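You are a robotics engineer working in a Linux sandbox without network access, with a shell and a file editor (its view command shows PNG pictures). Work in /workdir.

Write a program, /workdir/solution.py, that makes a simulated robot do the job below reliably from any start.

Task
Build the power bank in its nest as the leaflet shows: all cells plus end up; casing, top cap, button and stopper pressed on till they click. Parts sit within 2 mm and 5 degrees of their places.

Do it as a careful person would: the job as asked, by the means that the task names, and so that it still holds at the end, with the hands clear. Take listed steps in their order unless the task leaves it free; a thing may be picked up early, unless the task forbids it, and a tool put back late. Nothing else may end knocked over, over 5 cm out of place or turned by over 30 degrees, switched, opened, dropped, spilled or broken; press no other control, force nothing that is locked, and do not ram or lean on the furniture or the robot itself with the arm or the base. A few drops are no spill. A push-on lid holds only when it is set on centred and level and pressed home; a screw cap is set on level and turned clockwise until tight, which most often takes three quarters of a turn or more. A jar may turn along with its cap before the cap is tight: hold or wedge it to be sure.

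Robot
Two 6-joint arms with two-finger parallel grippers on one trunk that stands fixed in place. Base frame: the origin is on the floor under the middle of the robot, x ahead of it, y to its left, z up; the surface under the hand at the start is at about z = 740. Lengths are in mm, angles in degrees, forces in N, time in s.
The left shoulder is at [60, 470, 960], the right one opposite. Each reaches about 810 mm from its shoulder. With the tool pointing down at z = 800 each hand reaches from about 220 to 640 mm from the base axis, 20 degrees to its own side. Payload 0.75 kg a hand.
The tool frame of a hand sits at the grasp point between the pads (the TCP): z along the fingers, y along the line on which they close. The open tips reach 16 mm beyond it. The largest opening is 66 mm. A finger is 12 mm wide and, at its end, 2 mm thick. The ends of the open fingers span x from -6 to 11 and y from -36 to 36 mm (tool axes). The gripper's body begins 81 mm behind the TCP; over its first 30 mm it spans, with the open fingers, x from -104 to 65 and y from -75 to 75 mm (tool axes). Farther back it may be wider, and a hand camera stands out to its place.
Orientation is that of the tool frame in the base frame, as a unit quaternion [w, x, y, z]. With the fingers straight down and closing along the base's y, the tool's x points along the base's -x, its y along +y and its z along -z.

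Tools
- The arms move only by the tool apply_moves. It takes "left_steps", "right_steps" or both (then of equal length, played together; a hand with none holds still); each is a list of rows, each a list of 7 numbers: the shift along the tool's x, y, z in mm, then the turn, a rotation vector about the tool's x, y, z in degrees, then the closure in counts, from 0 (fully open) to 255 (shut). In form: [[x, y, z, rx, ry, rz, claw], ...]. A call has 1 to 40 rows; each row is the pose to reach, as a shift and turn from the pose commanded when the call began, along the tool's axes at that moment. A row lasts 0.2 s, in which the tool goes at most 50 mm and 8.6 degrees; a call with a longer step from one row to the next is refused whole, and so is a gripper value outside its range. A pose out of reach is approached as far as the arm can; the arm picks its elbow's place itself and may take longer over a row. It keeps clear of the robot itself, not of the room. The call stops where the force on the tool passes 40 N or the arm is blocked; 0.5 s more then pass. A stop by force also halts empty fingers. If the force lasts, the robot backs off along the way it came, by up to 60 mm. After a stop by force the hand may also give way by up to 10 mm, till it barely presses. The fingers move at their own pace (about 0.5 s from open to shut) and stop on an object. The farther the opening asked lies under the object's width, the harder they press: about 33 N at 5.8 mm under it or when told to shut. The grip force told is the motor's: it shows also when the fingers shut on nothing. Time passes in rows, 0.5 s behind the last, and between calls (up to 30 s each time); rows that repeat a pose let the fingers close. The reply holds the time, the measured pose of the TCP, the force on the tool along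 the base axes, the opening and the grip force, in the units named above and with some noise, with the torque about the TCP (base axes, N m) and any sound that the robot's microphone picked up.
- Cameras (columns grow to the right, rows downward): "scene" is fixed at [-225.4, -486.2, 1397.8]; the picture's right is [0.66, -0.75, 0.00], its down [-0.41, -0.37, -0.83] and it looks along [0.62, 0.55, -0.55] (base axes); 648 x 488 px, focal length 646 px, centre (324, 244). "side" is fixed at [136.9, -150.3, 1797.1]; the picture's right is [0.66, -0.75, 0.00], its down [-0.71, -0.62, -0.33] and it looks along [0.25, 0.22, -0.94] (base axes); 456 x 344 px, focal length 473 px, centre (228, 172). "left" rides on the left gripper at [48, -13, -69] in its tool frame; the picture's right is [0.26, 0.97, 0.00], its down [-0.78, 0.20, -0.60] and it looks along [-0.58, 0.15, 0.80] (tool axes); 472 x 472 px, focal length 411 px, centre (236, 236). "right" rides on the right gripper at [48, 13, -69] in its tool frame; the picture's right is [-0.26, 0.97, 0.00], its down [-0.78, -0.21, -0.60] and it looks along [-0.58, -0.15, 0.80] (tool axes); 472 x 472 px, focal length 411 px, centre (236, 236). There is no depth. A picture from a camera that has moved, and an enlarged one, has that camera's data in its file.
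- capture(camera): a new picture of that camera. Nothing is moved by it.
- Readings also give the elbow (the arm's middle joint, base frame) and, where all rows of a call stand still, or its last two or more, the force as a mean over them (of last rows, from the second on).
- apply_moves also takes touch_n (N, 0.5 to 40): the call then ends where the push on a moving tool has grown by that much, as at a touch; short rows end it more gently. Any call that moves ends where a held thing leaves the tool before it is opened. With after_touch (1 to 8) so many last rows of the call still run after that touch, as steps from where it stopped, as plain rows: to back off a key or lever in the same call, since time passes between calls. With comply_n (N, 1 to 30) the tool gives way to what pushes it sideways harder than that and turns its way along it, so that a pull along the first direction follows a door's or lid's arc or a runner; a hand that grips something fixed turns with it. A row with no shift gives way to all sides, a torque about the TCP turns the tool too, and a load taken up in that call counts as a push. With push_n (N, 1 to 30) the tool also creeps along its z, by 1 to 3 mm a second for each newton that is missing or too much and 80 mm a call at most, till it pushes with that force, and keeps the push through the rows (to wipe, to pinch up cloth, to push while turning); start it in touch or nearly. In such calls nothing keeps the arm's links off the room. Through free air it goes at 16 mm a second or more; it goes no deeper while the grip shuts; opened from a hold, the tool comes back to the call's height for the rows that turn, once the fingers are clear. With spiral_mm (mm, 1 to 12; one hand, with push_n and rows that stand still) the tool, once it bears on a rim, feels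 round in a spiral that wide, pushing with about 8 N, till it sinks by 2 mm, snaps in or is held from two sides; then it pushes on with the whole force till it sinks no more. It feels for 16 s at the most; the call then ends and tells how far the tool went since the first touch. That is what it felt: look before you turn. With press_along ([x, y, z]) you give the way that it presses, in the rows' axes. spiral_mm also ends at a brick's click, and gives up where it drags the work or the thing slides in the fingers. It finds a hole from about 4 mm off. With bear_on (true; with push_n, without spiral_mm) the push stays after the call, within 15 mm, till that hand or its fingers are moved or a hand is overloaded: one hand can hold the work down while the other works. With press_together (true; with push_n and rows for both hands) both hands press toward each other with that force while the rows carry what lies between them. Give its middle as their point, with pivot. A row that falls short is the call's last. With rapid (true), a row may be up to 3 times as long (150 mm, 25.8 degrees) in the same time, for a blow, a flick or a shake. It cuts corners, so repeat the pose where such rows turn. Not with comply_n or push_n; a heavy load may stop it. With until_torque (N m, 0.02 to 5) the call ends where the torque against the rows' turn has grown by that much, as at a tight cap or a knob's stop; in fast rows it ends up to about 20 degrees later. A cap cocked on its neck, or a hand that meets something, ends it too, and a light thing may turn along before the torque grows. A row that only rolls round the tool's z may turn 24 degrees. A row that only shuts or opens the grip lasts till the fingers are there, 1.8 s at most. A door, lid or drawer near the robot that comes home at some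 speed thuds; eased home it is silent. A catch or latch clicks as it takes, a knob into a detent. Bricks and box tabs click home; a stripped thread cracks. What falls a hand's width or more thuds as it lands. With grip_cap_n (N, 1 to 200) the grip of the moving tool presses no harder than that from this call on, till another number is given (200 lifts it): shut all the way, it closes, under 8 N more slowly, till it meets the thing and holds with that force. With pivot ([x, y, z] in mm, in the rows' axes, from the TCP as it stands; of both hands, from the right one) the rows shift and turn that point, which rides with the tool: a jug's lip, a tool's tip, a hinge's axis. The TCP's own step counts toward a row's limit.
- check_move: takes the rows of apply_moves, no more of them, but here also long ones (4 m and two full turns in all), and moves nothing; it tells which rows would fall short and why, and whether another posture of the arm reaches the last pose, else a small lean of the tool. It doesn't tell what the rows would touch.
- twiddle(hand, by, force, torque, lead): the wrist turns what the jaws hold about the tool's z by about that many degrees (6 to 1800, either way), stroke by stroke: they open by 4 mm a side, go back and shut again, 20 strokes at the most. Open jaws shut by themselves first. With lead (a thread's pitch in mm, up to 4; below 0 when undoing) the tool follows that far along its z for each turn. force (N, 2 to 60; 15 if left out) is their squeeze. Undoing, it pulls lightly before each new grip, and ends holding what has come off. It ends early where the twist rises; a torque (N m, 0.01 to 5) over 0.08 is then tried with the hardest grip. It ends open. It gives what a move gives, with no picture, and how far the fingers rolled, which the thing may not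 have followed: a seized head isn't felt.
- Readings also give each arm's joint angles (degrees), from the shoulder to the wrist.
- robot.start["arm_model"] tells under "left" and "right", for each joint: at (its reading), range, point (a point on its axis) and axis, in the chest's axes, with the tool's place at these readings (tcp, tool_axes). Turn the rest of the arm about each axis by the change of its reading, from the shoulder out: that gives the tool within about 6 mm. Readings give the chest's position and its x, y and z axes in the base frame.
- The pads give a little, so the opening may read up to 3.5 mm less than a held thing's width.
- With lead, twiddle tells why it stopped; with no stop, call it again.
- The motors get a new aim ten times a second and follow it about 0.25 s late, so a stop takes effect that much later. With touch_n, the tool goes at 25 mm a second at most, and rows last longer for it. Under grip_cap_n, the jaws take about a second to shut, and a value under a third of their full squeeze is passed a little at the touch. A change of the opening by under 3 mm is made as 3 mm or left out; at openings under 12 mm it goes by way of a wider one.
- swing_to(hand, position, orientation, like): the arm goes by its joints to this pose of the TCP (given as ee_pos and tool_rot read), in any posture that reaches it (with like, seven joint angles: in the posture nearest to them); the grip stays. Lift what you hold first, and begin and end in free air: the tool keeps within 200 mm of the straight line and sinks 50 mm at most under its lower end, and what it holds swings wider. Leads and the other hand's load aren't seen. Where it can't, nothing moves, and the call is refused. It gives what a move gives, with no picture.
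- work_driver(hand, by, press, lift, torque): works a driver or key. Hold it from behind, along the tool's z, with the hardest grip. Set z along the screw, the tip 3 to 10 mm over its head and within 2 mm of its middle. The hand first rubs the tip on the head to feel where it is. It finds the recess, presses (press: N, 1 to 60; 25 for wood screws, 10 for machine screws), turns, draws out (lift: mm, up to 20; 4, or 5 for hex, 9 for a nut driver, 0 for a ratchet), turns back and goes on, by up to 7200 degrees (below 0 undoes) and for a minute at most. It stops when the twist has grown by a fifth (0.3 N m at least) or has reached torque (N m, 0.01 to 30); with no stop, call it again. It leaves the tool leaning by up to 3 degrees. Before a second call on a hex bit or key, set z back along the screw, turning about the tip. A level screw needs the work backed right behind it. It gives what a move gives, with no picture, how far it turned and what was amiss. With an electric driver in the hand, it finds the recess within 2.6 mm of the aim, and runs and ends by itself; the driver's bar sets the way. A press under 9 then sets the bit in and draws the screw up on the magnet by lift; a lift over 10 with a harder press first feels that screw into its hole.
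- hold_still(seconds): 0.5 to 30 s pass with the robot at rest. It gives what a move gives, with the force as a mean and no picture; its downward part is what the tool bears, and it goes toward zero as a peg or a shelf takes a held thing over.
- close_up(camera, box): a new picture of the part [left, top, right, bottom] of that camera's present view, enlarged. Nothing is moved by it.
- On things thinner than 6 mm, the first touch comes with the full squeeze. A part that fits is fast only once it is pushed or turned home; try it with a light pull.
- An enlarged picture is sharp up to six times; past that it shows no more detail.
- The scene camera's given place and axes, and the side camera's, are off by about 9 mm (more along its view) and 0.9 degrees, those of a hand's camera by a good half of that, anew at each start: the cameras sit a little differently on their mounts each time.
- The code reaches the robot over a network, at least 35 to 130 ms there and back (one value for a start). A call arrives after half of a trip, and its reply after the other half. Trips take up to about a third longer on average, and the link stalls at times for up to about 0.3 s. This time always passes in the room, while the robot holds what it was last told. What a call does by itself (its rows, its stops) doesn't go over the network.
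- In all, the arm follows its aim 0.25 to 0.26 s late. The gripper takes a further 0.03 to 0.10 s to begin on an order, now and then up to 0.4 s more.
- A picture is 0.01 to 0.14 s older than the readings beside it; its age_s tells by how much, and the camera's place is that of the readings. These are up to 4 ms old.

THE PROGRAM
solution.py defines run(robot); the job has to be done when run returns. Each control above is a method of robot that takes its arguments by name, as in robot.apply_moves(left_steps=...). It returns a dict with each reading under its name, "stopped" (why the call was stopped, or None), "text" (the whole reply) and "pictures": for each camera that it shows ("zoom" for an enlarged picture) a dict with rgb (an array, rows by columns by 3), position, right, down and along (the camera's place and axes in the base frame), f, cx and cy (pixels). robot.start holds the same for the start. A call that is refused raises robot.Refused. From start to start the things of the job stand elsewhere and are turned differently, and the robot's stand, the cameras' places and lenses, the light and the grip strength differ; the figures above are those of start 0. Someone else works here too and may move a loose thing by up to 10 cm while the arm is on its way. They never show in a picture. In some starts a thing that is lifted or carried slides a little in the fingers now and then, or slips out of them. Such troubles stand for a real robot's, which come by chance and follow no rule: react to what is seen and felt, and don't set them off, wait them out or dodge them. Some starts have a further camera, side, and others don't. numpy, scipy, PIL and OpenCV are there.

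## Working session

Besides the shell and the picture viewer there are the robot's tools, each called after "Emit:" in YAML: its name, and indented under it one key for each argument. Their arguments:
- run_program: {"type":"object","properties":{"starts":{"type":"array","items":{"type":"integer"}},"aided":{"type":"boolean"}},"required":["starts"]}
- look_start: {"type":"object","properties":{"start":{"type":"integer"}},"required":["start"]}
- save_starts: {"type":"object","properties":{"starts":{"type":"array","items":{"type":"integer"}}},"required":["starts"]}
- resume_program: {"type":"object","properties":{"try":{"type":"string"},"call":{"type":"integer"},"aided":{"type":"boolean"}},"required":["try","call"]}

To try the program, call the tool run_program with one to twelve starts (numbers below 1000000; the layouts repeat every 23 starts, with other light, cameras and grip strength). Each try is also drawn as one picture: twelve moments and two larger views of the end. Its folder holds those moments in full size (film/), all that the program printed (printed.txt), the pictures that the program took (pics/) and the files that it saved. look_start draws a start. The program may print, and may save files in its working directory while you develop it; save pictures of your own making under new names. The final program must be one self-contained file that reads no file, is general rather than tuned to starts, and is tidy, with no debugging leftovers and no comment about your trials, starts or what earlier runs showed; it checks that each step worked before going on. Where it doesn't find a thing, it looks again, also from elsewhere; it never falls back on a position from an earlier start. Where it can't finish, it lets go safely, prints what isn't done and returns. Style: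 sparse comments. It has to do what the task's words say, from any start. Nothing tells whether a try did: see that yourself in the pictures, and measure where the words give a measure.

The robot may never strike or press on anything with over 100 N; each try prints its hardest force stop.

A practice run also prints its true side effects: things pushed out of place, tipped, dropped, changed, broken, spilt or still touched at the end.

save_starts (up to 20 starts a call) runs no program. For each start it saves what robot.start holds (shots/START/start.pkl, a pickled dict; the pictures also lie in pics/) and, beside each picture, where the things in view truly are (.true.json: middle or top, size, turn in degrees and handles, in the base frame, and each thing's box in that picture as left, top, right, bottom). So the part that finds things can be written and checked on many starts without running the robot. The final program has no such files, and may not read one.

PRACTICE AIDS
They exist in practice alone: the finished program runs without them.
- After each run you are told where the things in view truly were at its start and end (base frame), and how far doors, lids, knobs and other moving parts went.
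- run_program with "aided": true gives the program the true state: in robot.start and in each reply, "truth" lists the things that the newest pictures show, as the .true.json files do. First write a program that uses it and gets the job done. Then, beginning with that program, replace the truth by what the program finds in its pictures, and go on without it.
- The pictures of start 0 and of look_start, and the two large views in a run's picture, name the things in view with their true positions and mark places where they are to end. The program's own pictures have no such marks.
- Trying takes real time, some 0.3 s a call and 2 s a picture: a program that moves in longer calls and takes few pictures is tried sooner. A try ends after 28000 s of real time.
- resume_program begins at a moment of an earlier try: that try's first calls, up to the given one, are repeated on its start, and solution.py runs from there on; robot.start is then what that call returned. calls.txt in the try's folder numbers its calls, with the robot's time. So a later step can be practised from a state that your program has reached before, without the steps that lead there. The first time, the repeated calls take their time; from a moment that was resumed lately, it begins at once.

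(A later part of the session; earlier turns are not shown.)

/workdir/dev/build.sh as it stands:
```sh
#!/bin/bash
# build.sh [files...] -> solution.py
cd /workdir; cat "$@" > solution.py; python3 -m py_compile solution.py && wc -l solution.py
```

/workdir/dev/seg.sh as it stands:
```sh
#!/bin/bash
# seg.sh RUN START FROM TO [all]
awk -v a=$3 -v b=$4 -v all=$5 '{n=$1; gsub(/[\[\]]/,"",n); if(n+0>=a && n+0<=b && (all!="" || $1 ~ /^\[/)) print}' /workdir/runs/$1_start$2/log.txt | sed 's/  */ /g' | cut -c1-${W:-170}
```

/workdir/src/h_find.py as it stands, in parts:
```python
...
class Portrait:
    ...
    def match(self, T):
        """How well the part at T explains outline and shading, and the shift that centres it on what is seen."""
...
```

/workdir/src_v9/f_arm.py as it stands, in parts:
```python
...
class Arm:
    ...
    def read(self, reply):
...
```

```bash
cd /workdir; cat > tmp/t6.py <<'EOF'
import re,glob,collections
R=collections.defaultdict(list)
for f in sorted(glob.glob('/workdir/runs/03[89]_start*/log.txt')):
    L=open(f).read().split('\n'); n=0; kind=None
    for l in L:
        m=re.match(r'\[\d+\] PICK ([a-z ]+) (left|right)',l)
        if m: kind=m[1]; n=0
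        if re.match(r'\s+\d+ t\d+ \w n0 ',l): n+=1
        m=re.match(r'\[\d+\] (BUILT|TROUBLE)',l)
        if m and kind: R[kind].append(str(n-2)+('!' if m[1]=='TROUBLE' else '')); kind=None
for k,v in R.items(): print(k,' '.join(v) if k!='cell' else collections.Counter(v))
EOF
python3 tmp/t6.py; W=150 dev/seg.sh 039 210 460 613 | grep -E "PICK|LOOK|SEEN|SETTLE|ENTERED|SHOVE|LOWERED|PRESSED|PUT|STEER" | cut -c1-140;  W=130 dev/seg.sh 039 204 702 717 all | cut -c1-150
```

```text
bottom cap 0 0 0 0 -1! 0 -1! 0 0 0 0 0 0 0 0 0 -1! 0 0 0 0 0 0 0 0 0 0
green plate 0 0 0 0 0 0! 1 0 0 0 0 0 0 0 0 0 0 0 0 0 0 0 0 0
black holder 0 0 0 0 0 0 0 0 0 0 0 0 0 0 0 0 0 0 1 0 0 0 0 0
cell Counter({'0': 109, '1': 8, '-1!': 4, '0!': 3, '2': 1, '2!': 1, '3': 1})
orange holder 0 0 0 0 0 0 0 0 0 0 0 0 0 0 0 0 0 0 0 2 0 0
red plate 0 0 3 0 0 -1! 2 0 0 2 2 0 1 0 0 0 1 0 3! -1! -1 0 0 0 1
board 0 1 0 0 1 0 0 0 0 0 0 0 0 1 0 0 0 0 0 0 0 0
casing 2 0 0 0 0 1 -1! 0 0 0 0 0 0 0 0 -1! 1 0 0 0 -1! 0 -1! 1 1 1
top cap 1 1 1 1 1 6! 1 2 1 1 1 1 1 1 1 1 3! 1 1 -1! 1 2 1 1 1
button 1 1 1 -1! 1 1 1 1 2 1 6! 1 1 1 1 0 1 1 2 1 3 6! 1
stopper 1 1 1 1 1 1 1 1 1 2 2 1 1 1 1 2 1 1 1 1
[460] SEEN board z [0.5 0.5 0.5 0.5] xy [[-0.1, -0.6], [-0.1, -0.7]] 
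[460] PICK casing left cost 5.6 ASIDE [348. 260. 746.] at [-54.5 -7. 77.8] z [ 0. -0.69 -0.72] 15.1 15.1
[471] PUT casing
[479] PICK casing left cost 2.5 last at [ 0. 0. 65.3] z [-0.26 0. -0.97] 42.4 42.4
[482] PICK casing left cost 2.5 last at [ 0. 0. 65.3] z [-0.26 0. -0.97] 42.4 42.4
[496] LOOK casing h [102.3 102.2 100. 99.9] off [[-1.0, -0.8], [-31.2, -31.8]]
[501] LOOK casing h [82.8 82.8 85.3 85.3] off [[0.1, -0.0], [-1.1, -0.6]]
[511] LOOK casing h [69.9 69.6 71.6 71.2] off [[0.1, 0.0], [1.7, 2.0]]
[515] LOOK casing h [75.9 75.7 78.3 78.1] off [[-1.7, -1.7], [2.4, 2.4]]
[522] LOOK casing h [70.6 71. 70.6 71. ] off [[-1.0, -0.9], [-0.7, -1.1]]
[522] ENTERED casing 73 [70.6 71. 70.6 71. ] low 0.0
[530] LOOK casing h [15.8 16. 15.4 15.5] off [[0.2, 0.4], [-0.0, -0.6]]
[537] LOOK casing h [10.7 10.7 11.3 11.4] off [[-1.7, -1.7], [0.6, 0.4]]
[537] ENTERED casing 13.6 [10.7 10.7 11.3 11.4] low 0.0
[549] LOOK casing h [6.4 6.6 3. 3.2] off [[-0.8, -0.6], [-0.0, -0.5]]
[549] SHOVE casing
[552] LOOK casing h [7.3 7.5 2.1 2.3] off [[-0.5, -0.1], [0.4, -0.5]]
[555] LOOK casing h [16.2 16.3 11.4 11.6] off [[-1.2, -1.0], [0.7, 0.5]]
[570] LOOK casing h [5.6 5.7 2.6 2.6] off [[-0.2, 0.0], [-0.3, -0.8]]
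[570] SHOVE casing
[573] LOOK casing h [ 9. 9.3 -0.5 -0.2] off [[0.2, 0.7], [-0.4, -0.4]]
[576] LOOK casing h [19. 19.5 10.2 10.6] off [[-0.5, -0.2], [-1.1, -0.7]]
[588] LOOK casing h [6.1 6.1 2.8 2.8] off [[0.3, 0.4], [-0.4, -0.6]]
[588] SHOVE casing
[591] LOOK casing h [ 8.1 8.2 -0.7 -0.6] off [[-0.8, -0.4], [-0.2, 0.0]]
[594] LOOK casing h [18.7 18.9 11.8 12. ] off [[-0.8, -0.6], [-0.8, -0.5]]
[605] LOOK casing h [4. 3.8 3.4 3.2] off [[0.1, 0.2], [-0.7, -1.0]]
[607] LOWERED casing True [1.6 1.5 1.3 1.2]
[607] ENTERED casing 7 [1.6 1.5 1.3 1.2] low 0.0
[611] PRESSED casing True
[613] PICK top cap right cost 5.3 last at [12. 0. 6.7] z [-0.64 0. -0.77] 43.0 43.0
[702] locate top cap s0.59 n530 moved [-0.1 0. 0.2 0.1 1. -0. ] [546.3 -25.2 850.6] yaw -90.3 tilt 0.3 
[702] stack 2 s0.60 n141 guide [-0. -0.4 -0. ] [ 0. -0. 0.3] r [ 0. -0.2 -0.3 0.1 0. -0. ] l [ 0.2 -0.4 -0.2 -0.1 0.1 -0.1]
[702] LOOK top cap h [14.8 14.8 14.6 14.6] off [[-1.2, -1.0], [3.5, 3.1]]
 703 t1020 r n3 [533.8, -32.4, 851.5] F [9.8, 6.3, -1.3] w 27.8 33.1 
 704 t1020 r n1 [534.4, -33.8, 848.9] F [7.0, 4.6, 0.3] w 27.8 32.9 
 705 t1021 r n1 [535.0, -33.5, 850.1] F [-5.4, -2.5, -0.9] w 27.8 32.6 
 706 t1022 r n1 [535.1, -33.4, 850.5] F [3.6, 2.4, 0.0] w 27.8 33.2 
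[706] DIP
 707 t1023 r n4 [534.7, -33.6, 846.7] F [0.5, -0.2, 2.9] w 27.8 33.4 
 708 t1025 r n4 [534.5, -34.2, 845.2] F [-1.8, -1.3, 4.7] w 27.8 32.7 
[710] locate top cap s0.63 n430 moved [-0. -0.1 -0. 0.1 -0.1 -0. ] [543.3 -26.9 837.4] yaw -90.3 tilt 0.1 
[710] stack 2 s0.61 n133 guide [ 0. -0.9 -0.1] [ 0. -0.2 0.2] r [ 0. 0. -0.3 0.2 0.1 0. ] l [ 0.2 -0.3 -0.1 -0.1 0.1 -0.1]
[710] LOOK top cap h [1.9 1.8 1.7 1.7] off [[0.3, 0.4], [1.0, 0.6]]
[710] DIP
 711 t1026 r n2 [534.6, -33.9, 845.5] F [1.1, 0.4, 2.5] w 27.8 33.1 
[711] LOWERED top cap True [2.3 2.3 2. 1.9]
[711] ENTERED top cap 5.2 [2.3 2.3 2. 1.9] low 1.1
 712 t1027 r n1 [535.6, -33.1, 849.1] F [1.6, -0.1, 0.1] w 27.8 33.5 
 713 t1028 r n1 [536.9, -32.4, 853.0] F [-5.6, -3.6, -0.2] w 42.8 0.0 
 714 t1030 r n5 [538.8, -58.6, 885.0] F [8.2, 5.6, -1.9] w 42.8 0.0 
[716] stack 2 s0.65 n145 guide [ 0.2 -0.4 -0. ] [ 0. -0. 0.2] r [-0.5 -0.2 -0.4 0.2 0.1 0.1] l [ 0.1 -0.3 -0.2 -0.1 0.1 -0.1]
[716] SEEN top cap z [3.7 5.5 3.8 5.5] xy [[-0.2, 1.9], [-0.3, 2.2]] 
[716] SETTLE top cap
 717 t1035 l n15 [245.9, 429.9, 991.4] F [3.6, -1.3, 2.0] w 66.0 0.1 
```

```bash
cd /workdir; export OMP_NUM_THREADS=1; rm -rf src_v10; cp -r src src_v10; echo 9 20 | xargs -n1 -P2 timeout 100 python3 dev/sim.py 2>&1 | tail -4 | cut -c1-300; dev/build.sh src/*.py; cp solution.py tmp/solution_v10.py; grep -c "dev hooks" solution.py
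```

```text
9 casgL*(11) botpL(4) greeL(5) blarR(4) cellR(3) cellR(3) cellR(3) cellR(3) cellR(3) orarL(4) redeR(3) boadR(3) casgL*(6) casgR(3) toppR(3) butnR(3) storR(3) | calls 358 sim 667 pics 170 cpu 19
20 RAKE{'black holder': 1} botpL*(7) botpR(4) greeL*(14) greeR(5) blarR(5) cellL(3) cellR(3) cellR(3) cellR(3) cellR(4) orarR(4) redeR(3) boadR(3) casgL*(14) casgR*(7) casgR(3) toppR(3) butnR(3) storR(6) | calls 389 sim 723 pics 180 cpu 61
3048 solution.py
0
```

Emit:
run_program:
  starts: [212,213,214,215,216,217,218,219,220,221,222,223]
  aided: false

```text
start 212: the program ran to its end; ended at 1068 s after 763 calls; force stops 0; side effects: none; picture: runs/040_start212/film.png
truly, at the start (base frame, mm): bottom cap middle [404.0, 218.0, 745.0], turned -2.0 degrees; green contact plate middle [379.0, 350.0, 754.0], turned -96.0 degrees; black cell holder middle [364.0, 69.0, 746.0], turned -74.0 degrees; round cell middle [584.0, 18.0, 772.0], turned -91.0 degrees; round cell middle [552.0, -129.0, 778.0], turned -93.0 degrees; round cell middle [550.0, -169.0, 778.0], turned -93.0 degrees; round cell middle [619.0, -179.0, 772.0], turned -35.0 degrees; round cell middle [338.0, -239.0, 778.0], turned 150.0 degrees; orange cell holder middle [541.0, 163.0, 751.0], turned 4.0 degrees; red contact plate middle [486.0, -166.0, 754.0], turned -93.0 degrees; control board middle [430.0, -163.0, 758.0], turned -93.0 degrees; outer casing middle [609.0, 363.0, 759.0], turned -34.0 degrees; top cap middle [374.0, -65.0, 751.0], turned 159.0 degrees; power button middle [496.0, -49.0, 746.0], turned -8.0 degrees; dust stopper middle [485.0, 73.0, 756.0], turned 91.0 degrees; cell mat middle [428.0, -163.0, 750.0], turned -93.0 degrees
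truly, at the end (base frame, mm): bottom cap middle [490.0, 75.0, 755.0], turned 90.0 degrees; green contact plate middle [490.0, 76.0, 755.0], turned 90.0 degrees; black cell holder middle [490.0, 76.0, 761.0], turned -90.0 degrees; round cell middle [490.0, 35.0, 789.0], turned -92.0 degrees; round cell middle [490.0, 76.0, 789.0], turned -112.0 degrees; round cell middle [490.0, 55.0, 789.0], turned -22.0 degrees; round cell middle [490.0, 96.0, 789.0], turned 44.0 degrees; orange cell holder middle [490.0, 76.0, 819.0], turned -90.0 degrees; red contact plate middle [490.0, 76.0, 823.0], turned -91.0 degrees; control board middle [490.0, 76.0, 829.0], turned -90.0 degrees; outer casing middle [490.0, 75.0, 795.0], turned -90.0 degrees; top cap middle [490.0, 75.0, 836.0], turned -90.0 degrees; power button middle [490.0, 43.0, 843.0], turned 14.0 degrees; dust stopper middle [490.0, 103.0, 843.0], turned 90.0 degrees; flat battery pack middle [365.0, -460.0, 756.0], turned -90.0 degrees; main board middle [365.0, -550.0, 755.0], turned -90.0 degrees
Setback at 711 s: the casing is not where it was

start 213: the program ran to its end; ended at 1457 s after 1127 calls; force stops 0; side effects: none; picture: runs/040_start213/film.png
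truly, at the start (base frame, mm): bottom cap middle [391.0, 209.0, 749.0], turned -15.0 degrees; green contact plate middle [405.0, 303.0, 754.0], turned -90.0 degrees; black cell holder middle [460.0, 303.0, 752.0], turned -90.0 degrees; round cell middle [486.0, 193.0, 772.0], turned 124.0 degrees; round cell middle [472.0, 126.0, 772.0], turned -38.0 degrees; round cell middle [640.0, -38.0, 772.0], turned 83.0 degrees; round cell middle [519.0, -126.0, 778.0], turned 145.0 degrees; round cell middle [513.0, -306.0, 778.0], turned -142.0 degrees; orange cell holder middle [568.0, 242.0, 754.0], turned -72.0 degrees; red contact plate middle [543.0, -209.0, 754.0], turned -93.0 degrees; control board middle [487.0, -207.0, 758.0], turned -93.0 degrees; outer casing middle [411.0, 396.0, 759.0], turned 12.0 degrees; top cap middle [482.0, 25.0, 748.0], turned -113.0 degrees; power button middle [569.0, -282.0, 752.0], turned 98.0 degrees; dust stopper middle [568.0, 113.0, 745.0], turned 177.0 degrees; narrow parts mat middle [466.0, 303.0, 746.0], turned -90.0 degrees
truly, at the end (base frame, mm): bottom cap middle [540.0, 25.0, 755.0], turned -90.0 degrees; green contact plate middle [539.0, 25.0, 755.0], turned 90.0 degrees; black cell holder middle [540.0, 25.0, 761.0], turned -90.0 degrees; round cell middle [540.0, 45.0, 789.0], turned -34.0 degrees; round cell middle [540.0, 66.0, 789.0], turned -87.0 degrees; round cell middle [540.0, -16.0, 789.0], turned 113.0 degrees; round cell middle [540.0, 25.0, 789.0], turned -112.0 degrees; round cell middle [540.0, 5.0, 789.0], turned 171.0 degrees; orange cell holder middle [540.0, 25.0, 819.0], turned -90.0 degrees; red contact plate middle [540.0, 25.0, 823.0], turned -90.0 degrees; control board middle [540.0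, 25.0, 829.0], turned -90.0 degrees; outer casing middle [540.0, 25.0, 795.0], turned 90.0 degrees; top cap middle [539.0, 25.0, 836.0], turned -90.0 degrees; power button middle [539.0, -7.0, 843.0], turned -148.0 degrees; dust stopper middle [540.0, 53.0, 843.0], turned 89.0 degrees; flat battery pack middle [415.0, -510.0, 756.0], turned -90.0 degrees
Setback at 346 s: the green plate does not go in
Setback at 1264 s: the top cap does not go in

start 214: the program ran to its end; ended at 1351 s after 872 calls; force stops 0; side effects: none; picture: runs/040_start214/film.png
truly, at the start (base frame, mm): bottom cap middle [307.0, 217.0, 745.0], turned 97.0 degrees; green contact plate middle [339.0, 365.0, 754.0], turned -90.0 degrees; black cell holder middle [323.0, 76.0, 746.0], turned 23.0 degrees; round cell middle [460.0, 252.0, 772.0], turned 151.0 degrees; round cell middle [570.0, -63.0, 770.0], turned 175.0 degrees; round cell middle [522.0, -95.0, 778.0], turned -90.0 degrees; round cell middle [311.0, -136.0, 778.0], turned 111.0 degrees; round cell middle [605.0, -125.0, 772.0], turned 23.0 degrees; orange cell holder middle [377.0, 244.0, 751.0], turned -78.0 degrees; red contact plate middle [458.0, -95.0, 754.0], turned -90.0 degrees; control board middle [402.0, -95.0, 758.0], turned -90.0 degrees; outer casing middle [526.0, 163.0, 754.0], turned -90.0 degrees; top cap middle [517.0, -277.0, 745.0], turned 34.0 degrees; power button middle [336.0, 19.0, 746.0], turned 112.0 degrees; dust stopper middle [514.0, 35.0, 746.0], turned -82.0 degrees; cell mat middle [400.0, -95.0, 750.0], turned -90.0 degrees
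truly, at the end (base frame, mm): bottom cap middle [440.0, 125.0, 755.0], turned 90.0 degrees; green contact plate middle [439.0, 126.0, 755.0], turned -90.0 degrees; black cell holder middle [440.0, 125.0, 761.0], turned 90.0 degrees; round cell middle [440.0, 85.0, 789.0], turned -115.0 degrees; round cell middle [440.0, 126.0, 789.0], turned -1.0 degrees; round cell middle [440.0, 146.0, 789.0], turned -100.0 degrees; round cell middle [439.0, 105.0, 789.0], turned 99.0 degrees; orange cell holder middle [440.0, 125.0, 819.0], turned 90.0 degrees; red contact plate middle [440.0, 125.0, 823.0], turned 90.0 degrees; control board middle [440.0, 125.0, 829.0], turned -90.0 degrees; outer casing middle [440.0, 125.0, 795.0], turned -90.0 degrees; top cap middle [440.0, 125.0, 836.0], turned -90.0 degrees; power button middle [440.0, 93.0, 843.0], turned -170.0 degrees; dust stopper middle [440.0, 153.0, 843.0], turned 90.0 degrees; flat battery pack middle [315.0, -410.0, 756.0], turned -90.0 degrees; main board middle [315.0, -500.0, 755.0], turned -90.0 degrees
Setback at 839 s: the red plate is not in its seat
Setback at 994 s: the casing is not where it was
Setback at 1144 s: the top cap is not where it was

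start 215: the program ran to its end; ended at 2054 s after 1288 calls; force stops 0; side effects: none; picture: runs/040_start215/film.png
truly, at the start (base frame, mm): bottom cap middle [485.0, 199.0, 751.0], turned 95.0 degrees; green contact plate middle [386.0, 221.0, 754.0], turned -90.0 degrees; black cell holder middle [412.0, 97.0, 749.0], turned -78.0 degrees; round cell middle [557.0, -81.0, 749.0], turned -90.0 degrees; round cell middle [552.0, -123.0, 778.0], turned -74.0 degrees; round cell middle [578.0, -220.0, 778.0], turned -87.0 degrees; round cell middle [732.0, -272.0, 772.0], turned 114.0 degrees; round cell middle [332.0, -330.0, 778.0], turned 157.0 degrees; orange cell holder middle [397.0, -35.0, 748.0], turned -141.0 degrees; red contact plate middle [514.0, -224.0, 754.0], turned -87.0 degrees; control board middle [458.0, -227.0, 758.0], turned -87.0 degrees; outer casing middle [634.0, 295.0, 758.0], turned -14.0 degrees; top cap middle [384.0, -282.0, 751.0], turned 91.0 degrees; power button middle [296.0, -188.0, 746.0], turned -174.0 degrees; dust stopper middle [582.0, -43.0, 746.0], turned 73.0 degrees; cell mat middle [456.0, -227.0, 750.0], turned -87.0 degrees
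truly, at the end (base frame, mm): bottom cap middle [490.0, -25.0, 755.0], turned 90.0 degrees; green contact plate middle [490.0, -25.0, 755.0], turned 90.0 degrees; black cell holder middle [490.0, -25.0, 761.0], turned -90.0 degrees; round cell middle [490.0, -5.0, 789.0], turned -123.0 degrees; round cell middle [490.0, -46.0, 789.0], turned -57.0 degrees; round cell middle [490.0, -25.0, 789.0], turned -56.0 degrees; round cell middle [490.0, -66.0, 789.0], turned -170.0 degrees; round cell middle [490.0, 15.0, 789.0], turned -22.0 degrees; orange cell holder middle [490.0, -25.0, 820.0], turned -90.0 degrees; red contact plate middle [538.0, -226.0, 747.0], turned -81.0 degrees; control board middle [452.0, -226.0, 758.0], turned -87.0 degrees; outer casing middle [634.0, 295.0, 758.0], turned -14.0 degrees; top cap middle [378.0, -281.0, 751.0], turned 91.0 degrees; power button middle [295.0, -188.0, 746.0], turned -173.0 degrees; dust stopper middle [278.0, -155.0, 746.0], turned 180.0 degrees; flat battery pack middle [365.0, -560.0, 756.0], turned -90.0 degrees
Setback at 705 s: the arm was stopped: stopped in row 7 (right hand): the held thing left the tool; the commanded pose is now the measured one
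Setback at 767 s: the red plate is not where it was
Setback at 1001 s: the red plate is not where it was
Setback at 1046 s: the red plate is not where it was
Setback at 1087 s: the red plate is not where it was
Setback at 1125 s: the red plate is not where it was
Setback at 1191 s: the arm was stopped: stopped in row 4 (right hand): the held thing left the tool; the commanded pose is now the measured one
Setback at 1259 s: the red plate is not where it was
Setback at 1310 s: no red plate is in sight
Setback at 1382 s: the red plate is not where it was
Setback at 1478 s: the red plate is not where it was
Setback at 1532 s: the red plate is not where it was
Setback at 1573 s: the red plate is not where it was
Setback at 1649 s: the red plate is not where it was
Setback at 1698 s: the red plate is not where it was
Setback at 1741 s: the red plate is not where it was
Setback at 1783 s: the red plate is not where it was
Setback at 1888 s: the red plate is not where it was
Setback at 1923 s: the red plate is not where it was
Setback at 1991 s: the red plate is not where it was
Not done: the red plate is not built in
Not done: the board is not built in
Not done: the casing is not built in
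Not done: the top cap is not built in
Not done: the button is not built in
Not done: the stopper is not built in

start 216: the program ran to its end; ended at 1141 s after 786 calls; force stops 0; side effects: none; picture: runs/040_start216/film.png
truly, at the start (base frame, mm): bottom cap middle [304.0, 333.0, 751.0], turned -102.0 degrees; green contact plate middle [365.0, 245.0, 754.0], turned -92.0 degrees; black cell holder middle [416.0, 33.0, 746.0], turned -81.0 degrees; round cell middle [356.0, -24.0, 772.0], turned -93.0 degrees; round cell middle [360.0, -108.0, 772.0], turned 84.0 degrees; round cell middle [572.0, -245.0, 778.0], turned -90.0 degrees; round cell middle [696.0, -271.0, 772.0], turned -42.0 degrees; round cell middle [366.0, -395.0, 772.0], turned 105.0 degrees; orange cell holder middle [590.0, 302.0, 752.0], turned -179.0 degrees; red contact plate middle [508.0, -245.0, 754.0], turned -90.0 degrees; control board middle [452.0, -245.0, 758.0], turned -90.0 degrees; outer casing middle [580.0, 12.0, 754.0], turned -97.0 degrees; top cap middle [380.0, -283.0, 751.0], turned -105.0 degrees; power button middle [634.0, -268.0, 746.0], turned -70.0 degrees; dust stopper middle [441.0, -407.0, 746.0], turned -111.0 degrees; cell mat middle [450.0, -245.0, 750.0], turned -90.0 degrees
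truly, at the end (base frame, mm): bottom cap middle [490.0, -25.0, 755.0], turned 90.0 degrees; green contact plate middle [490.0, -25.0, 755.0], turned 90.0 degrees; black cell holder middle [490.0, -25.0, 761.0], turned -90.0 degrees; round cell middle [490.0, -46.0, 789.0], turned -47.0 degrees; round cell middle [490.0, -5.0, 789.0], turned -110.0 degrees; round cell middle [490.0, -25.0, 789.0], turned -12.0 degrees; round cell middle [490.0, -66.0, 789.0], turned 30.0 degrees; round cell middle [490.0, 15.0, 789.0], turned -73.0 degrees; orange cell holder middle [490.0, -26.0, 819.0], turned 90.0 degrees; red contact plate middle [490.0, -25.0, 823.0], turned 90.0 degrees; control board middle [490.0, -26.0, 829.0], turned -90.0 degrees; outer casing middle [490.0, -25.0, 795.0], turned -90.0 degrees; top cap middle [490.0, -25.0, 836.0], turned -90.0 degrees; power button middle [489.0, -57.0, 843.0], turned -47.0 degrees; dust stopper middle [490.0, 3.0, 843.0], turned 90.0 degrees; flat battery pack middle [365.0, -560.0, 756.0], turned -90.0 degrees
Setback at 724 s: the casing is not where it was

start 217: the program ran to its end; ended at 971 s after 697 calls; force stops 0; side effects: none; picture: runs/040_start217/film.png
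truly, at the start (base frame, mm): bottom cap middle [366.0, 459.0, 749.0], turned -20.0 degrees; green contact plate middle [383.0, 364.0, 754.0], turned -95.0 degrees; black cell holder middle [556.0, 292.0, 752.0], turned -78.0 degrees; round cell middle [585.0, -20.0, 772.0], turned 80.0 degrees; round cell middle [572.0, -105.0, 778.0], turned -90.0 degrees; round cell middle [334.0, -143.0, 778.0], turned -147.0 degrees; round cell middle [572.0, -185.0, 778.0], turned -90.0 degrees; round cell middle [620.0, -137.0, 772.0], turned -72.0 degrees; orange cell holder middle [354.0, 200.0, 748.0], turned 122.0 degrees; red contact plate middle [508.0, -145.0, 754.0], turned -90.0 degrees; control board middle [452.0, -145.0, 758.0], turned -90.0 degrees; outer casing middle [492.0, 181.0, 758.0], turned -7.0 degrees; top cap middle [371.0, 29.0, 745.0], turned 171.0 degrees; power button middle [410.0, 83.0, 746.0], turned -157.0 degrees; dust stopper middle [554.0, 102.0, 746.0], turned -130.0 degrees; cell mat middle [450.0, -145.0, 750.0], turned -90.0 degrees
truly, at the end (base frame, mm): bottom cap middle [490.0, 76.0, 755.0], turned 90.0 degrees; green contact plate middle [490.0, 76.0, 755.0], turned 90.0 degrees; black cell holder middle [490.0, 75.0, 761.0], turned 90.0 degrees; round cell middle [490.0, 35.0, 789.0], turned 127.0 degrees; round cell middle [490.0, 76.0, 789.0], turned -91.0 degrees; round cell middle [490.0, 117.0, 789.0], turned -76.0 degrees; round cell middle [490.0, 96.0, 789.0], turned -102.0 degrees; round cell middle [490.0, 55.0, 789.0], turned -56.0 degrees; orange cell holder middle [490.0, 75.0, 819.0], turned -90.0 degrees; red contact plate middle [490.0, 76.0, 823.0], turned -90.0 degrees; control board middle [490.0,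 75.0, 829.0], turned -90.0 degrees; outer casing middle [490.0, 76.0, 795.0], turned 90.0 degrees; top cap middle [489.0, 76.0, 836.0], turned -90.0 degrees; power button middle [489.0, 44.0, 843.0], turned -153.0 degrees; dust stopper middle [489.0, 104.0, 843.0], turned 90.0 degrees; flat battery pack middle [365.0, -460.0, 756.0], turned -90.0 degrees

start 218: the program ran to its end; ended at 1039 s after 682 calls; force stops 1, the hardest at 40 N; side effects: none; picture: runs/040_start218/film.png
truly, at the start (base frame, mm): bottom cap middle [495.0, 174.0, 750.0], turned -44.0 degrees; green contact plate middle [366.0, 330.0, 754.0], turned -94.0 degrees; black cell holder middle [317.0, 364.0, 752.0], turned 77.0 degrees; round cell middle [578.0, 88.0, 772.0], turned -162.0 degrees; round cell middle [328.0, -54.0, 778.0], turned 11.0 degrees; round cell middle [547.0, -127.0, 778.0], turned -91.0 degrees; round cell middle [621.0, -165.0, 772.0], turned 15.0 degrees; round cell middle [464.0, -226.0, 778.0], turned 158.0 degrees; orange cell holder middle [500.0, 371.0, 754.0], turned -79.0 degrees; red contact plate middle [483.0, -126.0, 754.0], turned -91.0 degrees; control board middle [427.0, -125.0, 758.0], turned -91.0 degrees; outer casing middle [668.0, 400.0, 754.0], turned -7.0 degrees; top cap middle [368.0, -55.0, 751.0], turned 87.0 degrees; power button middle [483.0, 45.0, 756.0], turned -166.0 degrees; dust stopper middle [284.0, 75.0, 746.0], turned 37.0 degrees; cell mat middle [425.0, -125.0, 750.0], turned -91.0 degrees
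truly, at the end (base frame, mm): bottom cap middle [490.0, 75.0, 755.0], turned -90.0 degrees; green contact plate middle [490.0, 75.0, 755.0], turned 90.0 degrees; black cell holder middle [490.0, 75.0, 761.0], turned -90.0 degrees; round cell middle [490.0, 96.0, 789.0], turned 156.0 degrees; round cell middle [490.0, 116.0, 789.0], turned 39.0 degrees; round cell middle [490.0, 34.0, 789.0], turned -30.0 degrees; round cell middle [490.0, 55.0, 789.0], turned 46.0 degrees; round cell middle [490.0, 76.0, 789.0], turned -49.0 degrees; orange cell holder middle [490.0, 75.0, 819.0], turned 90.0 degrees; red contact plate middle [490.0, 75.0, 823.0], turned -90.0 degrees; control board middle [490.0, 75.0, 829.0], turned -90.0 degrees; outer casing middle [490.0, 75.0, 795.0], turned 90.0 degrees; top cap middle [490.0, 75.0, 836.0], turned -90.0 degrees; power button middle [490.0, 43.0, 843.0], turned -158.0 degrees; dust stopper middle [490.0, 103.0, 843.0], turned 91.0 degrees; flat battery pack middle [365.0, -460.0, 756.0], turned -90.0 degrees

start 219: the program ran to its end; ended at 1152 s after 805 calls; force stops 0; side effects: none; picture: runs/040_start219/film.png
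truly, at the start (base frame, mm): bottom cap middle [370.0, 415.0, 750.0], turned 114.0 degrees; green contact plate middle [434.0, 326.0, 754.0], turned -89.0 degrees; black cell holder middle [456.0, 200.0, 746.0], turned -179.0 degrees; round cell middle [410.0, 37.0, 772.0], turned -162.0 degrees; round cell middle [368.0, -81.0, 778.0], turned -112.0 degrees; round cell middle [363.0, -163.0, 778.0], turned 68.0 degrees; round cell middle [364.0, -217.0, 778.0], turned -135.0 degrees; round cell middle [528.0, -284.0, 772.0], turned 41.0 degrees; orange cell holder middle [499.0, 425.0, 751.0], turned 165.0 degrees; red contact plate middle [558.0, -145.0, 754.0], turned -90.0 degrees; control board middle [502.0, -145.0, 758.0], turned -90.0 degrees; outer casing middle [667.0, 405.0, 759.0], turned 162.0 degrees; top cap middle [577.0, -46.0, 751.0], turned 22.0 degrees; power button middle [341.0, 143.0, 746.0], turned -101.0 degrees; dust stopper middle [348.0, -18.0, 746.0], turned 158.0 degrees; cell mat middle [500.0, -145.0, 750.0], turned -90.0 degrees
truly, at the end (base frame, mm): bottom cap middle [540.0, 75.0, 755.0], turned -90.0 degrees; green contact plate middle [540.0, 75.0, 755.0], turned 90.0 degrees; round cell middle [540.0, 116.0, 789.0], turned -148.0 degrees; round cell middle [540.0, 96.0, 789.0], turned -125.0 degrees; round cell middle [540.0, 55.0, 789.0], turned -25.0 degrees; round cell middle [541.0, 76.0, 789.0], turned 104.0 degrees; round cell middle [540.0, 34.0, 789.0], turned 7.0 degrees; orange cell holder middle [541.0, 76.0, 819.0], turned -90.0 degrees; red contact plate middle [541.0, 75.0, 823.0], turned -90.0 degrees; control board middle [541.0, 76.0, 829.0], turned -90.0 degrees; outer casing middle [540.0, 75.0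, 795.0], turned -90.0 degrees; top cap middle [540.0, 75.0, 836.0], turned -90.0 degrees; power button middle [540.0, 43.0, 843.0], turned 64.0 degrees; dust stopper middle [540.0, 103.0, 843.0], turned 90.0 degrees; flat battery pack middle [415.0, -460.0, 756.0], turned -90.0 degrees; main board middle [415.0, -550.0, 755.0], turned -90.0 degrees

start 220: the program ran to its end; ended at 875 s after 624 calls; force stops 0; side effects: none; picture: runs/040_start220/film.png
truly, at the start (base frame, mm): bottom cap middle [337.0, 148.0, 750.0], turned 111.0 degrees; green contact plate middle [393.0, 234.0, 754.0], turned -90.0 degrees; black cell holder middle [496.0, 219.0, 752.0], turned -46.0 degrees; round cell middle [572.0, -10.0, 772.0], turned -106.0 degrees; round cell middle [422.0, -156.0, 778.0], turned -12.0 degrees; round cell middle [572.0, -245.0, 778.0], turned -90.0 degrees; round cell middle [650.0, -275.0, 772.0], turned 21.0 degrees; round cell middle [530.0, -323.0, 778.0], turned 89.0 degrees; orange cell holder middle [344.0, -23.0, 748.0], turned 161.0 degrees; red contact plate middle [508.0, -245.0, 754.0], turned -90.0 degrees; control board middle [452.0, -245.0, 758.0], turned -90.0 degrees; outer casing middle [576.0, 234.0, 787.0], turned -90.0 degrees; top cap middle [596.0, -414.0, 745.0], turned 46.0 degrees; power button middle [350.0, -162.0, 752.0], turned -20.0 degrees; dust stopper middle [404.0, -344.0, 752.0], turned 179.0 degrees; cell mat middle [450.0, -245.0, 750.0], turned -90.0 degrees
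truly, at the end (base frame, mm): bottom cap middle [490.0, -25.0, 755.0], turned -90.0 degrees; green contact plate middle [490.0, -25.0, 755.0], turned 90.0 degrees; black cell holder middle [490.0, -25.0, 761.0], turned -90.0 degrees; round cell middle [489.0, -66.0, 789.0], turned -88.0 degrees; round cell middle [490.0, -25.0, 789.0], turned -65.0 degrees; round cell middle [490.0, -5.0, 789.0], turned 50.0 degrees; round cell middle [490.0, -46.0, 789.0], turned -14.0 degrees; orange cell holder middle [490.0, -25.0, 819.0], turned -90.0 degrees; red contact plate middle [490.0, -25.0, 823.0], turned 90.0 degrees; control board middle [490.0, -25.0, 829.0], turned -90.0 degrees; outer casing middle [490.0, -25.0, 795.0], turned -90.0 degrees; top cap middle [490.0, -25.0, 836.0], turned -90.0 degrees; power button middle [490.0, -57.0, 843.0], turned 175.0 degrees; dust stopper middle [490.0, 3.0, 843.0], turned 90.0 degrees; flat battery pack middle [365.0, -560.0, 756.0], turned -90.0 degrees; main board middle [365.0, -650.0, 755.0], turned -90.0 degrees

start 221: the program ran to its end; ended at 1195 s after 837 calls; force stops 0; side effects: none; picture: runs/040_start221/film.png
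truly, at the start (base frame, mm): bottom cap middle [333.0, 27.0, 745.0], turned -37.0 degrees; green contact plate middle [362.0, 233.0, 754.0], turned -93.0 degrees; black cell holder middle [417.0, 230.0, 752.0], turned -93.0 degrees; round cell middle [394.0, -46.0, 772.0], turned 110.0 degrees; round cell middle [556.0, -213.0, 778.0], turned -93.0 degrees; round cell middle [608.0, -254.0, 759.0], turned 104.0 degrees; round cell middle [606.0, -337.0, 749.0], turned 94.0 degrees; round cell middle [562.0, -398.0, 772.0], turned 131.0 degrees; orange cell holder middle [478.0, 325.0, 752.0], turned 111.0 degrees; red contact plate middle [491.0, -250.0, 754.0], turned -93.0 degrees; control board middle [435.0, -247.0, 758.0], turned -93.0 degrees; outer casing middle [425.0, 126.0, 758.0], turned 177.0 degrees; top cap middle [326.0, -110.0, 749.0], turned -107.0 degrees; power button middle [572.0, -109.0, 746.0], turned 147.0 degrees; dust stopper middle [514.0, -57.0, 752.0], turned 104.0 degrees; narrow parts mat middle [423.0, 229.0, 746.0], turned -93.0 degrees
truly, at the end (base frame, mm): bottom cap middle [490.0, -25.0, 755.0], turned -90.0 degrees; green contact plate middle [490.0, -25.0, 755.0], turned -90.0 degrees; round cell middle [489.0, 15.0, 789.0], turned 118.0 degrees; round cell middle [489.0, -5.0, 789.0], turned -60.0 degrees; round cell middle [489.0, -46.0, 789.0], turned -112.0 degrees; round cell middle [490.0, -66.0, 789.0], turned 166.0 degrees; round cell middle [489.0, -26.0, 789.0], turned 81.0 degrees; orange cell holder middle [489.0, -26.0, 819.0], turned -90.0 degrees; red contact plate middle [489.0, -26.0, 823.0], turned 90.0 degrees; control board middle [489.0, -26.0, 829.0], turned -90.0 degrees; outer casing middle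 [490.0, -25.0, 795.0], turned -90.0 degrees; top cap middle [490.0, -25.0, 836.0], turned -90.0 degrees; power button middle [490.0, -57.0, 843.0], turned 139.0 degrees; dust stopper middle [490.0, 3.0, 843.0], turned 91.0 degrees; flat battery pack middle [365.0, -560.0, 756.0], turned -90.0 degrees; main board middle [365.0, -650.0, 755.0], turned -90.0 degrees
Setback at 248 s: the arm was stopped: stopped in row 14 (left hand): the held thing left the tool; the commanded pose is now the measured one
Setback at 660 s: the arm was stopped: stopped in row 5 (right hand): the held thing left the tool; the commanded pose is now the measured one

start 222: the program ran to its end; ended at 1240 s after 825 calls; force stops 0; side effects: none; picture: runs/040_start222/film.png
truly, at the start (base frame, mm): bottom cap middle [579.0, 153.0, 745.0], turned 80.0 degrees; green contact plate middle [388.0, 411.0, 754.0], turned -92.0 degrees; black cell holder middle [555.0, 374.0, 752.0], turned 34.0 degrees; round cell middle [407.0, 97.0, 749.0], turned -5.0 degrees; round cell middle [471.0, 33.0, 778.0], turned 139.0 degrees; round cell middle [543.0, -105.0, 778.0], turned -57.0 degrees; round cell middle [370.0, -124.0, 778.0], turned -99.0 degrees; round cell middle [572.0, -207.0, 772.0], turned -71.0 degrees; orange cell holder middle [340.0, 194.0, 748.0], turned 178.0 degrees; red contact plate middle [508.0, -45.0, 754.0], turned -90.0 degrees; control board middle [452.0, -45.0, 758.0], turned -90.0 degrees; outer casing middle [579.0, 484.0, 760.0], turned -72.0 degrees; top cap middle [394.0, -45.0, 751.0], turned -90.0 degrees; power button middle [332.0, -225.0, 746.0], turned -36.0 degrees; dust stopper middle [366.0, 113.0, 746.0], turned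 -51.0 degrees; cell mat middle [450.0, -45.0, 750.0], turned -90.0 degrees
truly, at the end (base frame, mm): bottom cap middle [490.0, 175.0, 755.0], turned 90.0 degrees; green contact plate middle [490.0, 175.0, 755.0], turned -90.0 degrees; black cell holder middle [490.0, 176.0, 761.0], turned 90.0 degrees; round cell middle [490.0, 216.0, 789.0], turned 130.0 degrees; round cell middle [490.0, 196.0, 789.0], turned 123.0 degrees; round cell middle [489.0, 135.0, 789.0], turned 75.0 degrees; round cell middle [490.0, 176.0, 789.0], turned 63.0 degrees; round cell middle [490.0, 155.0, 789.0], turned 79.0 degrees; orange cell holder middle [490.0, 176.0, 819.0], turned -90.0 degrees; red contact plate middle [490.0, 175.0, 823.0], turned -90.0 degrees; control board middle [490.0, 175.0, 829.0], turned -90.0 degrees; outer casing middle [490.0, 175.0, 795.0], turned -90.0 degrees; top cap middle [490.0, 175.0, 836.0], turned -90.0 degrees; power button middle [490.0, 143.0, 843.0], turned -131.0 degrees; dust stopper middle [490.0, 203.0, 843.0], turned 90.0 degrees; main board middle [365.0, -450.0, 755.0], turned -90.0 degrees
Setback at 191 s: the bottom cap is not where it was
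Setback at 384 s: the black holder is not where it was

start 223: the program ran to its end; ended at 2021 s after 1223 calls; force stops 0; side effects: none; picture: runs/040_start223/film.png
truly, at the start (base frame, mm): bottom cap middle [303.0, 275.0, 751.0], turned 102.0 degrees; green contact plate middle [386.0, 226.0, 754.0], turned -90.0 degrees; black cell holder middle [441.0, 226.0, 752.0], turned -90.0 degrees; round cell middle [403.0, 79.0, 772.0], turned -14.0 degrees; round cell middle [559.0, -43.0, 772.0], turned 16.0 degrees; round cell middle [388.0, -57.0, 772.0], turned 24.0 degrees; round cell middle [402.0, -278.0, 778.0], turned -62.0 degrees; round cell middle [535.0, -415.0, 772.0], turned 134.0 degrees; orange cell holder middle [600.0, 307.0, 752.0], turned -163.0 degrees; red contact plate middle [508.0, -245.0, 754.0], turned -90.0 degrees; control board middle [452.0, -245.0, 758.0], turned -90.0 degrees; outer casing middle [532.0, 115.0, 758.0], turned 21.0 degrees; top cap middle [378.0, -14.0, 745.0], turned 1.0 degrees; power button middle [513.0, -29.0, 752.0], turned -111.0 degrees; dust stopper middle [293.0, 3.0, 746.0], turned 1.0 degrees; cell mat middle [450.0, -245.0, 750.0], turned -90.0 degrees
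truly, at the end (base frame, mm): bottom cap middle [490.0, -25.0, 755.0], turned -90.0 degrees; green contact plate middle [491.0, -25.0, 755.0], turned -90.0 degrees; black cell holder middle [468.0, -1.0, 768.0], turned -61.0 degrees; round cell middle [444.0, -42.0, 754.0], turned 162.0 degrees; round cell middle [440.0, -67.0, 752.0], turned 134.0 degrees; round cell middle [451.0, 34.0, 756.0], turned 125.0 degrees; round cell middle [455.0, 13.0, 760.0], turned -34.0 degrees; round cell middle [444.0, -18.0, 758.0], turned 131.0 degrees; orange cell holder middle [391.0, -278.0, 754.0], turned -90.0 degrees; red contact plate middle [383.0, -50.0, 748.0], turned -73.0 degrees; control board middle [501.0, -29.0, 765.0], turned -79.0 degrees; outer casing middle [361.0, -432.0, 781.0], turned 0.0 degrees; top cap middle [359.0, -16.0, 745.0], turned 2.0 degrees; flat battery pack middle [365.0, -560.0, 756.0], turned -90.0 degrees; main board middle [365.0, -650.0, 755.0], turned -90.0 degrees; wide parts mat middle [450.0, -605.0, 746.0], turned -90.0 degrees
Setback at 615 s: the arm was stopped: stopped in row 16 (right hand): the held thing left the tool; the commanded pose is now the measured one
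Setback at 779 s: the casing is not where it was
Setback at 1139 s: the casing does not go in
Setback at 1186 s: the orange holder is not in its place
Setback at 1269 s: the orange holder is not in its place
Setback at 1376 s: the board is gone from its seat
Setback at 1465 s: the cell is not in its place
Setback at 1730 s: the cell is not where it was
Setback at 1897 s: the cell is not where it was
Setback at 2016 s: the cell is not where it was
Not done: the cell is not built in
Not done: the cell is not built in
Not done: the cell is not built in
Not done: the cell is not built in
Not done: the cell is not built in
Not done: the orange holder is not built in
Not done: the red plate is not built in
Not done: the board is not built in
Not done: the casing is not built in
Not done: the top cap is not built in
Not done: the button is not built in
Not done: the stopper is not built in
```

```bash
cd /workdir; ls runs/040_start215 runs/040_start223; cat runs/040_start215/printed.txt | tail -30; echo ------; cat runs/040_start223/printed.txt | tail -30; wc -l src/*.py; nproc
```

```text
runs/040_start215:
calls.txt
film
film.png
pics
printed.txt
solution.py

runs/040_start223:
calls.txt
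film
film.png
pics
printed.txt
solution.py
Setback at 705 s: the arm was stopped: stopped in row 7 (right hand): the held thing left the tool; the commanded pose is now the measured one
Setback at 767 s: the red plate is not where it was
Setback at 1001 s: the red plate is not where it was
Setback at 1046 s: the red plate is not where it was
Setback at 1087 s: the red plate is not where it was
Setback at 1125 s: the red plate is not where it was
Setback at 1191 s: the arm was stopped: stopped in row 4 (right hand): the held thing left the tool; the commanded pose is now the measured one
Setback at 1259 s: the red plate is not where it was
Setback at 1310 s: no red plate is in sight
Setback at 1382 s: the red plate is not where it was
Setback at 1478 s: the red plate is not where it was
Setback at 1532 s: the red plate is not where it was
Setback at 1573 s: the red plate is not where it was
Setback at 1649 s: the red plate is not where it was
Setback at 1698 s: the red plate is not where it was
Setback at 1741 s: the red plate is not where it was
Setback at 1783 s: the red plate is not where it was
Setback at 1888 s: the red plate is not where it was
Setback at 1923 s: the red plate is not where it was
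Setback at 1991 s: the red plate is not where it was
Not done: the red plate is not built in
Not done: the board is not built in
Not done: the casing is not built in
Not done: the top cap is not built in
Not done: the button is not built in
Not done: the stopper is not built in
------
Setback at 615 s: the arm was stopped: stopped in row 16 (right hand): the held thing left the tool; the commanded pose is now the measured one
Setback at 779 s: the casing is not where it was
Setback at 1139 s: the casing does not go in
Setback at 1186 s: the orange holder is not in its place
Setback at 1269 s: the orange holder is not in its place
Setback at 1376 s: the board is gone from its seat
Setback at 1465 s: the cell is not in its place
Setback at 1730 s: the cell is not where it was
Setback at 1897 s: the cell is not where it was
Setback at 2016 s: the cell is not where it was
Not done: the cell is not built in
Not done: the cell is not built in
Not done: the cell is not built in
Not done: the cell is not built in
Not done: the cell is not built in
Not done: the orange holder is not built in
Not done: the red plate is not built in
Not done: the board is not built in
Not done: the casing is not built in
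Not done: the top cap is not built in
Not done: the button is not built in
Not done: the stopper is not built in
   106 src/a_head.py
    89 src/b_mesh.py
   145 src/c_parts.py
   224 src/d_vision.py
    38 src/e_kin.py
   119 src/f_arm.py
    81 src/g_calib.py
   404 src/h_find.py
   285 src/i_plan.py
   205 src/j_rig.py
   326 src/k_job.py
  1026 src/l_work.py
  3048 total
2
```

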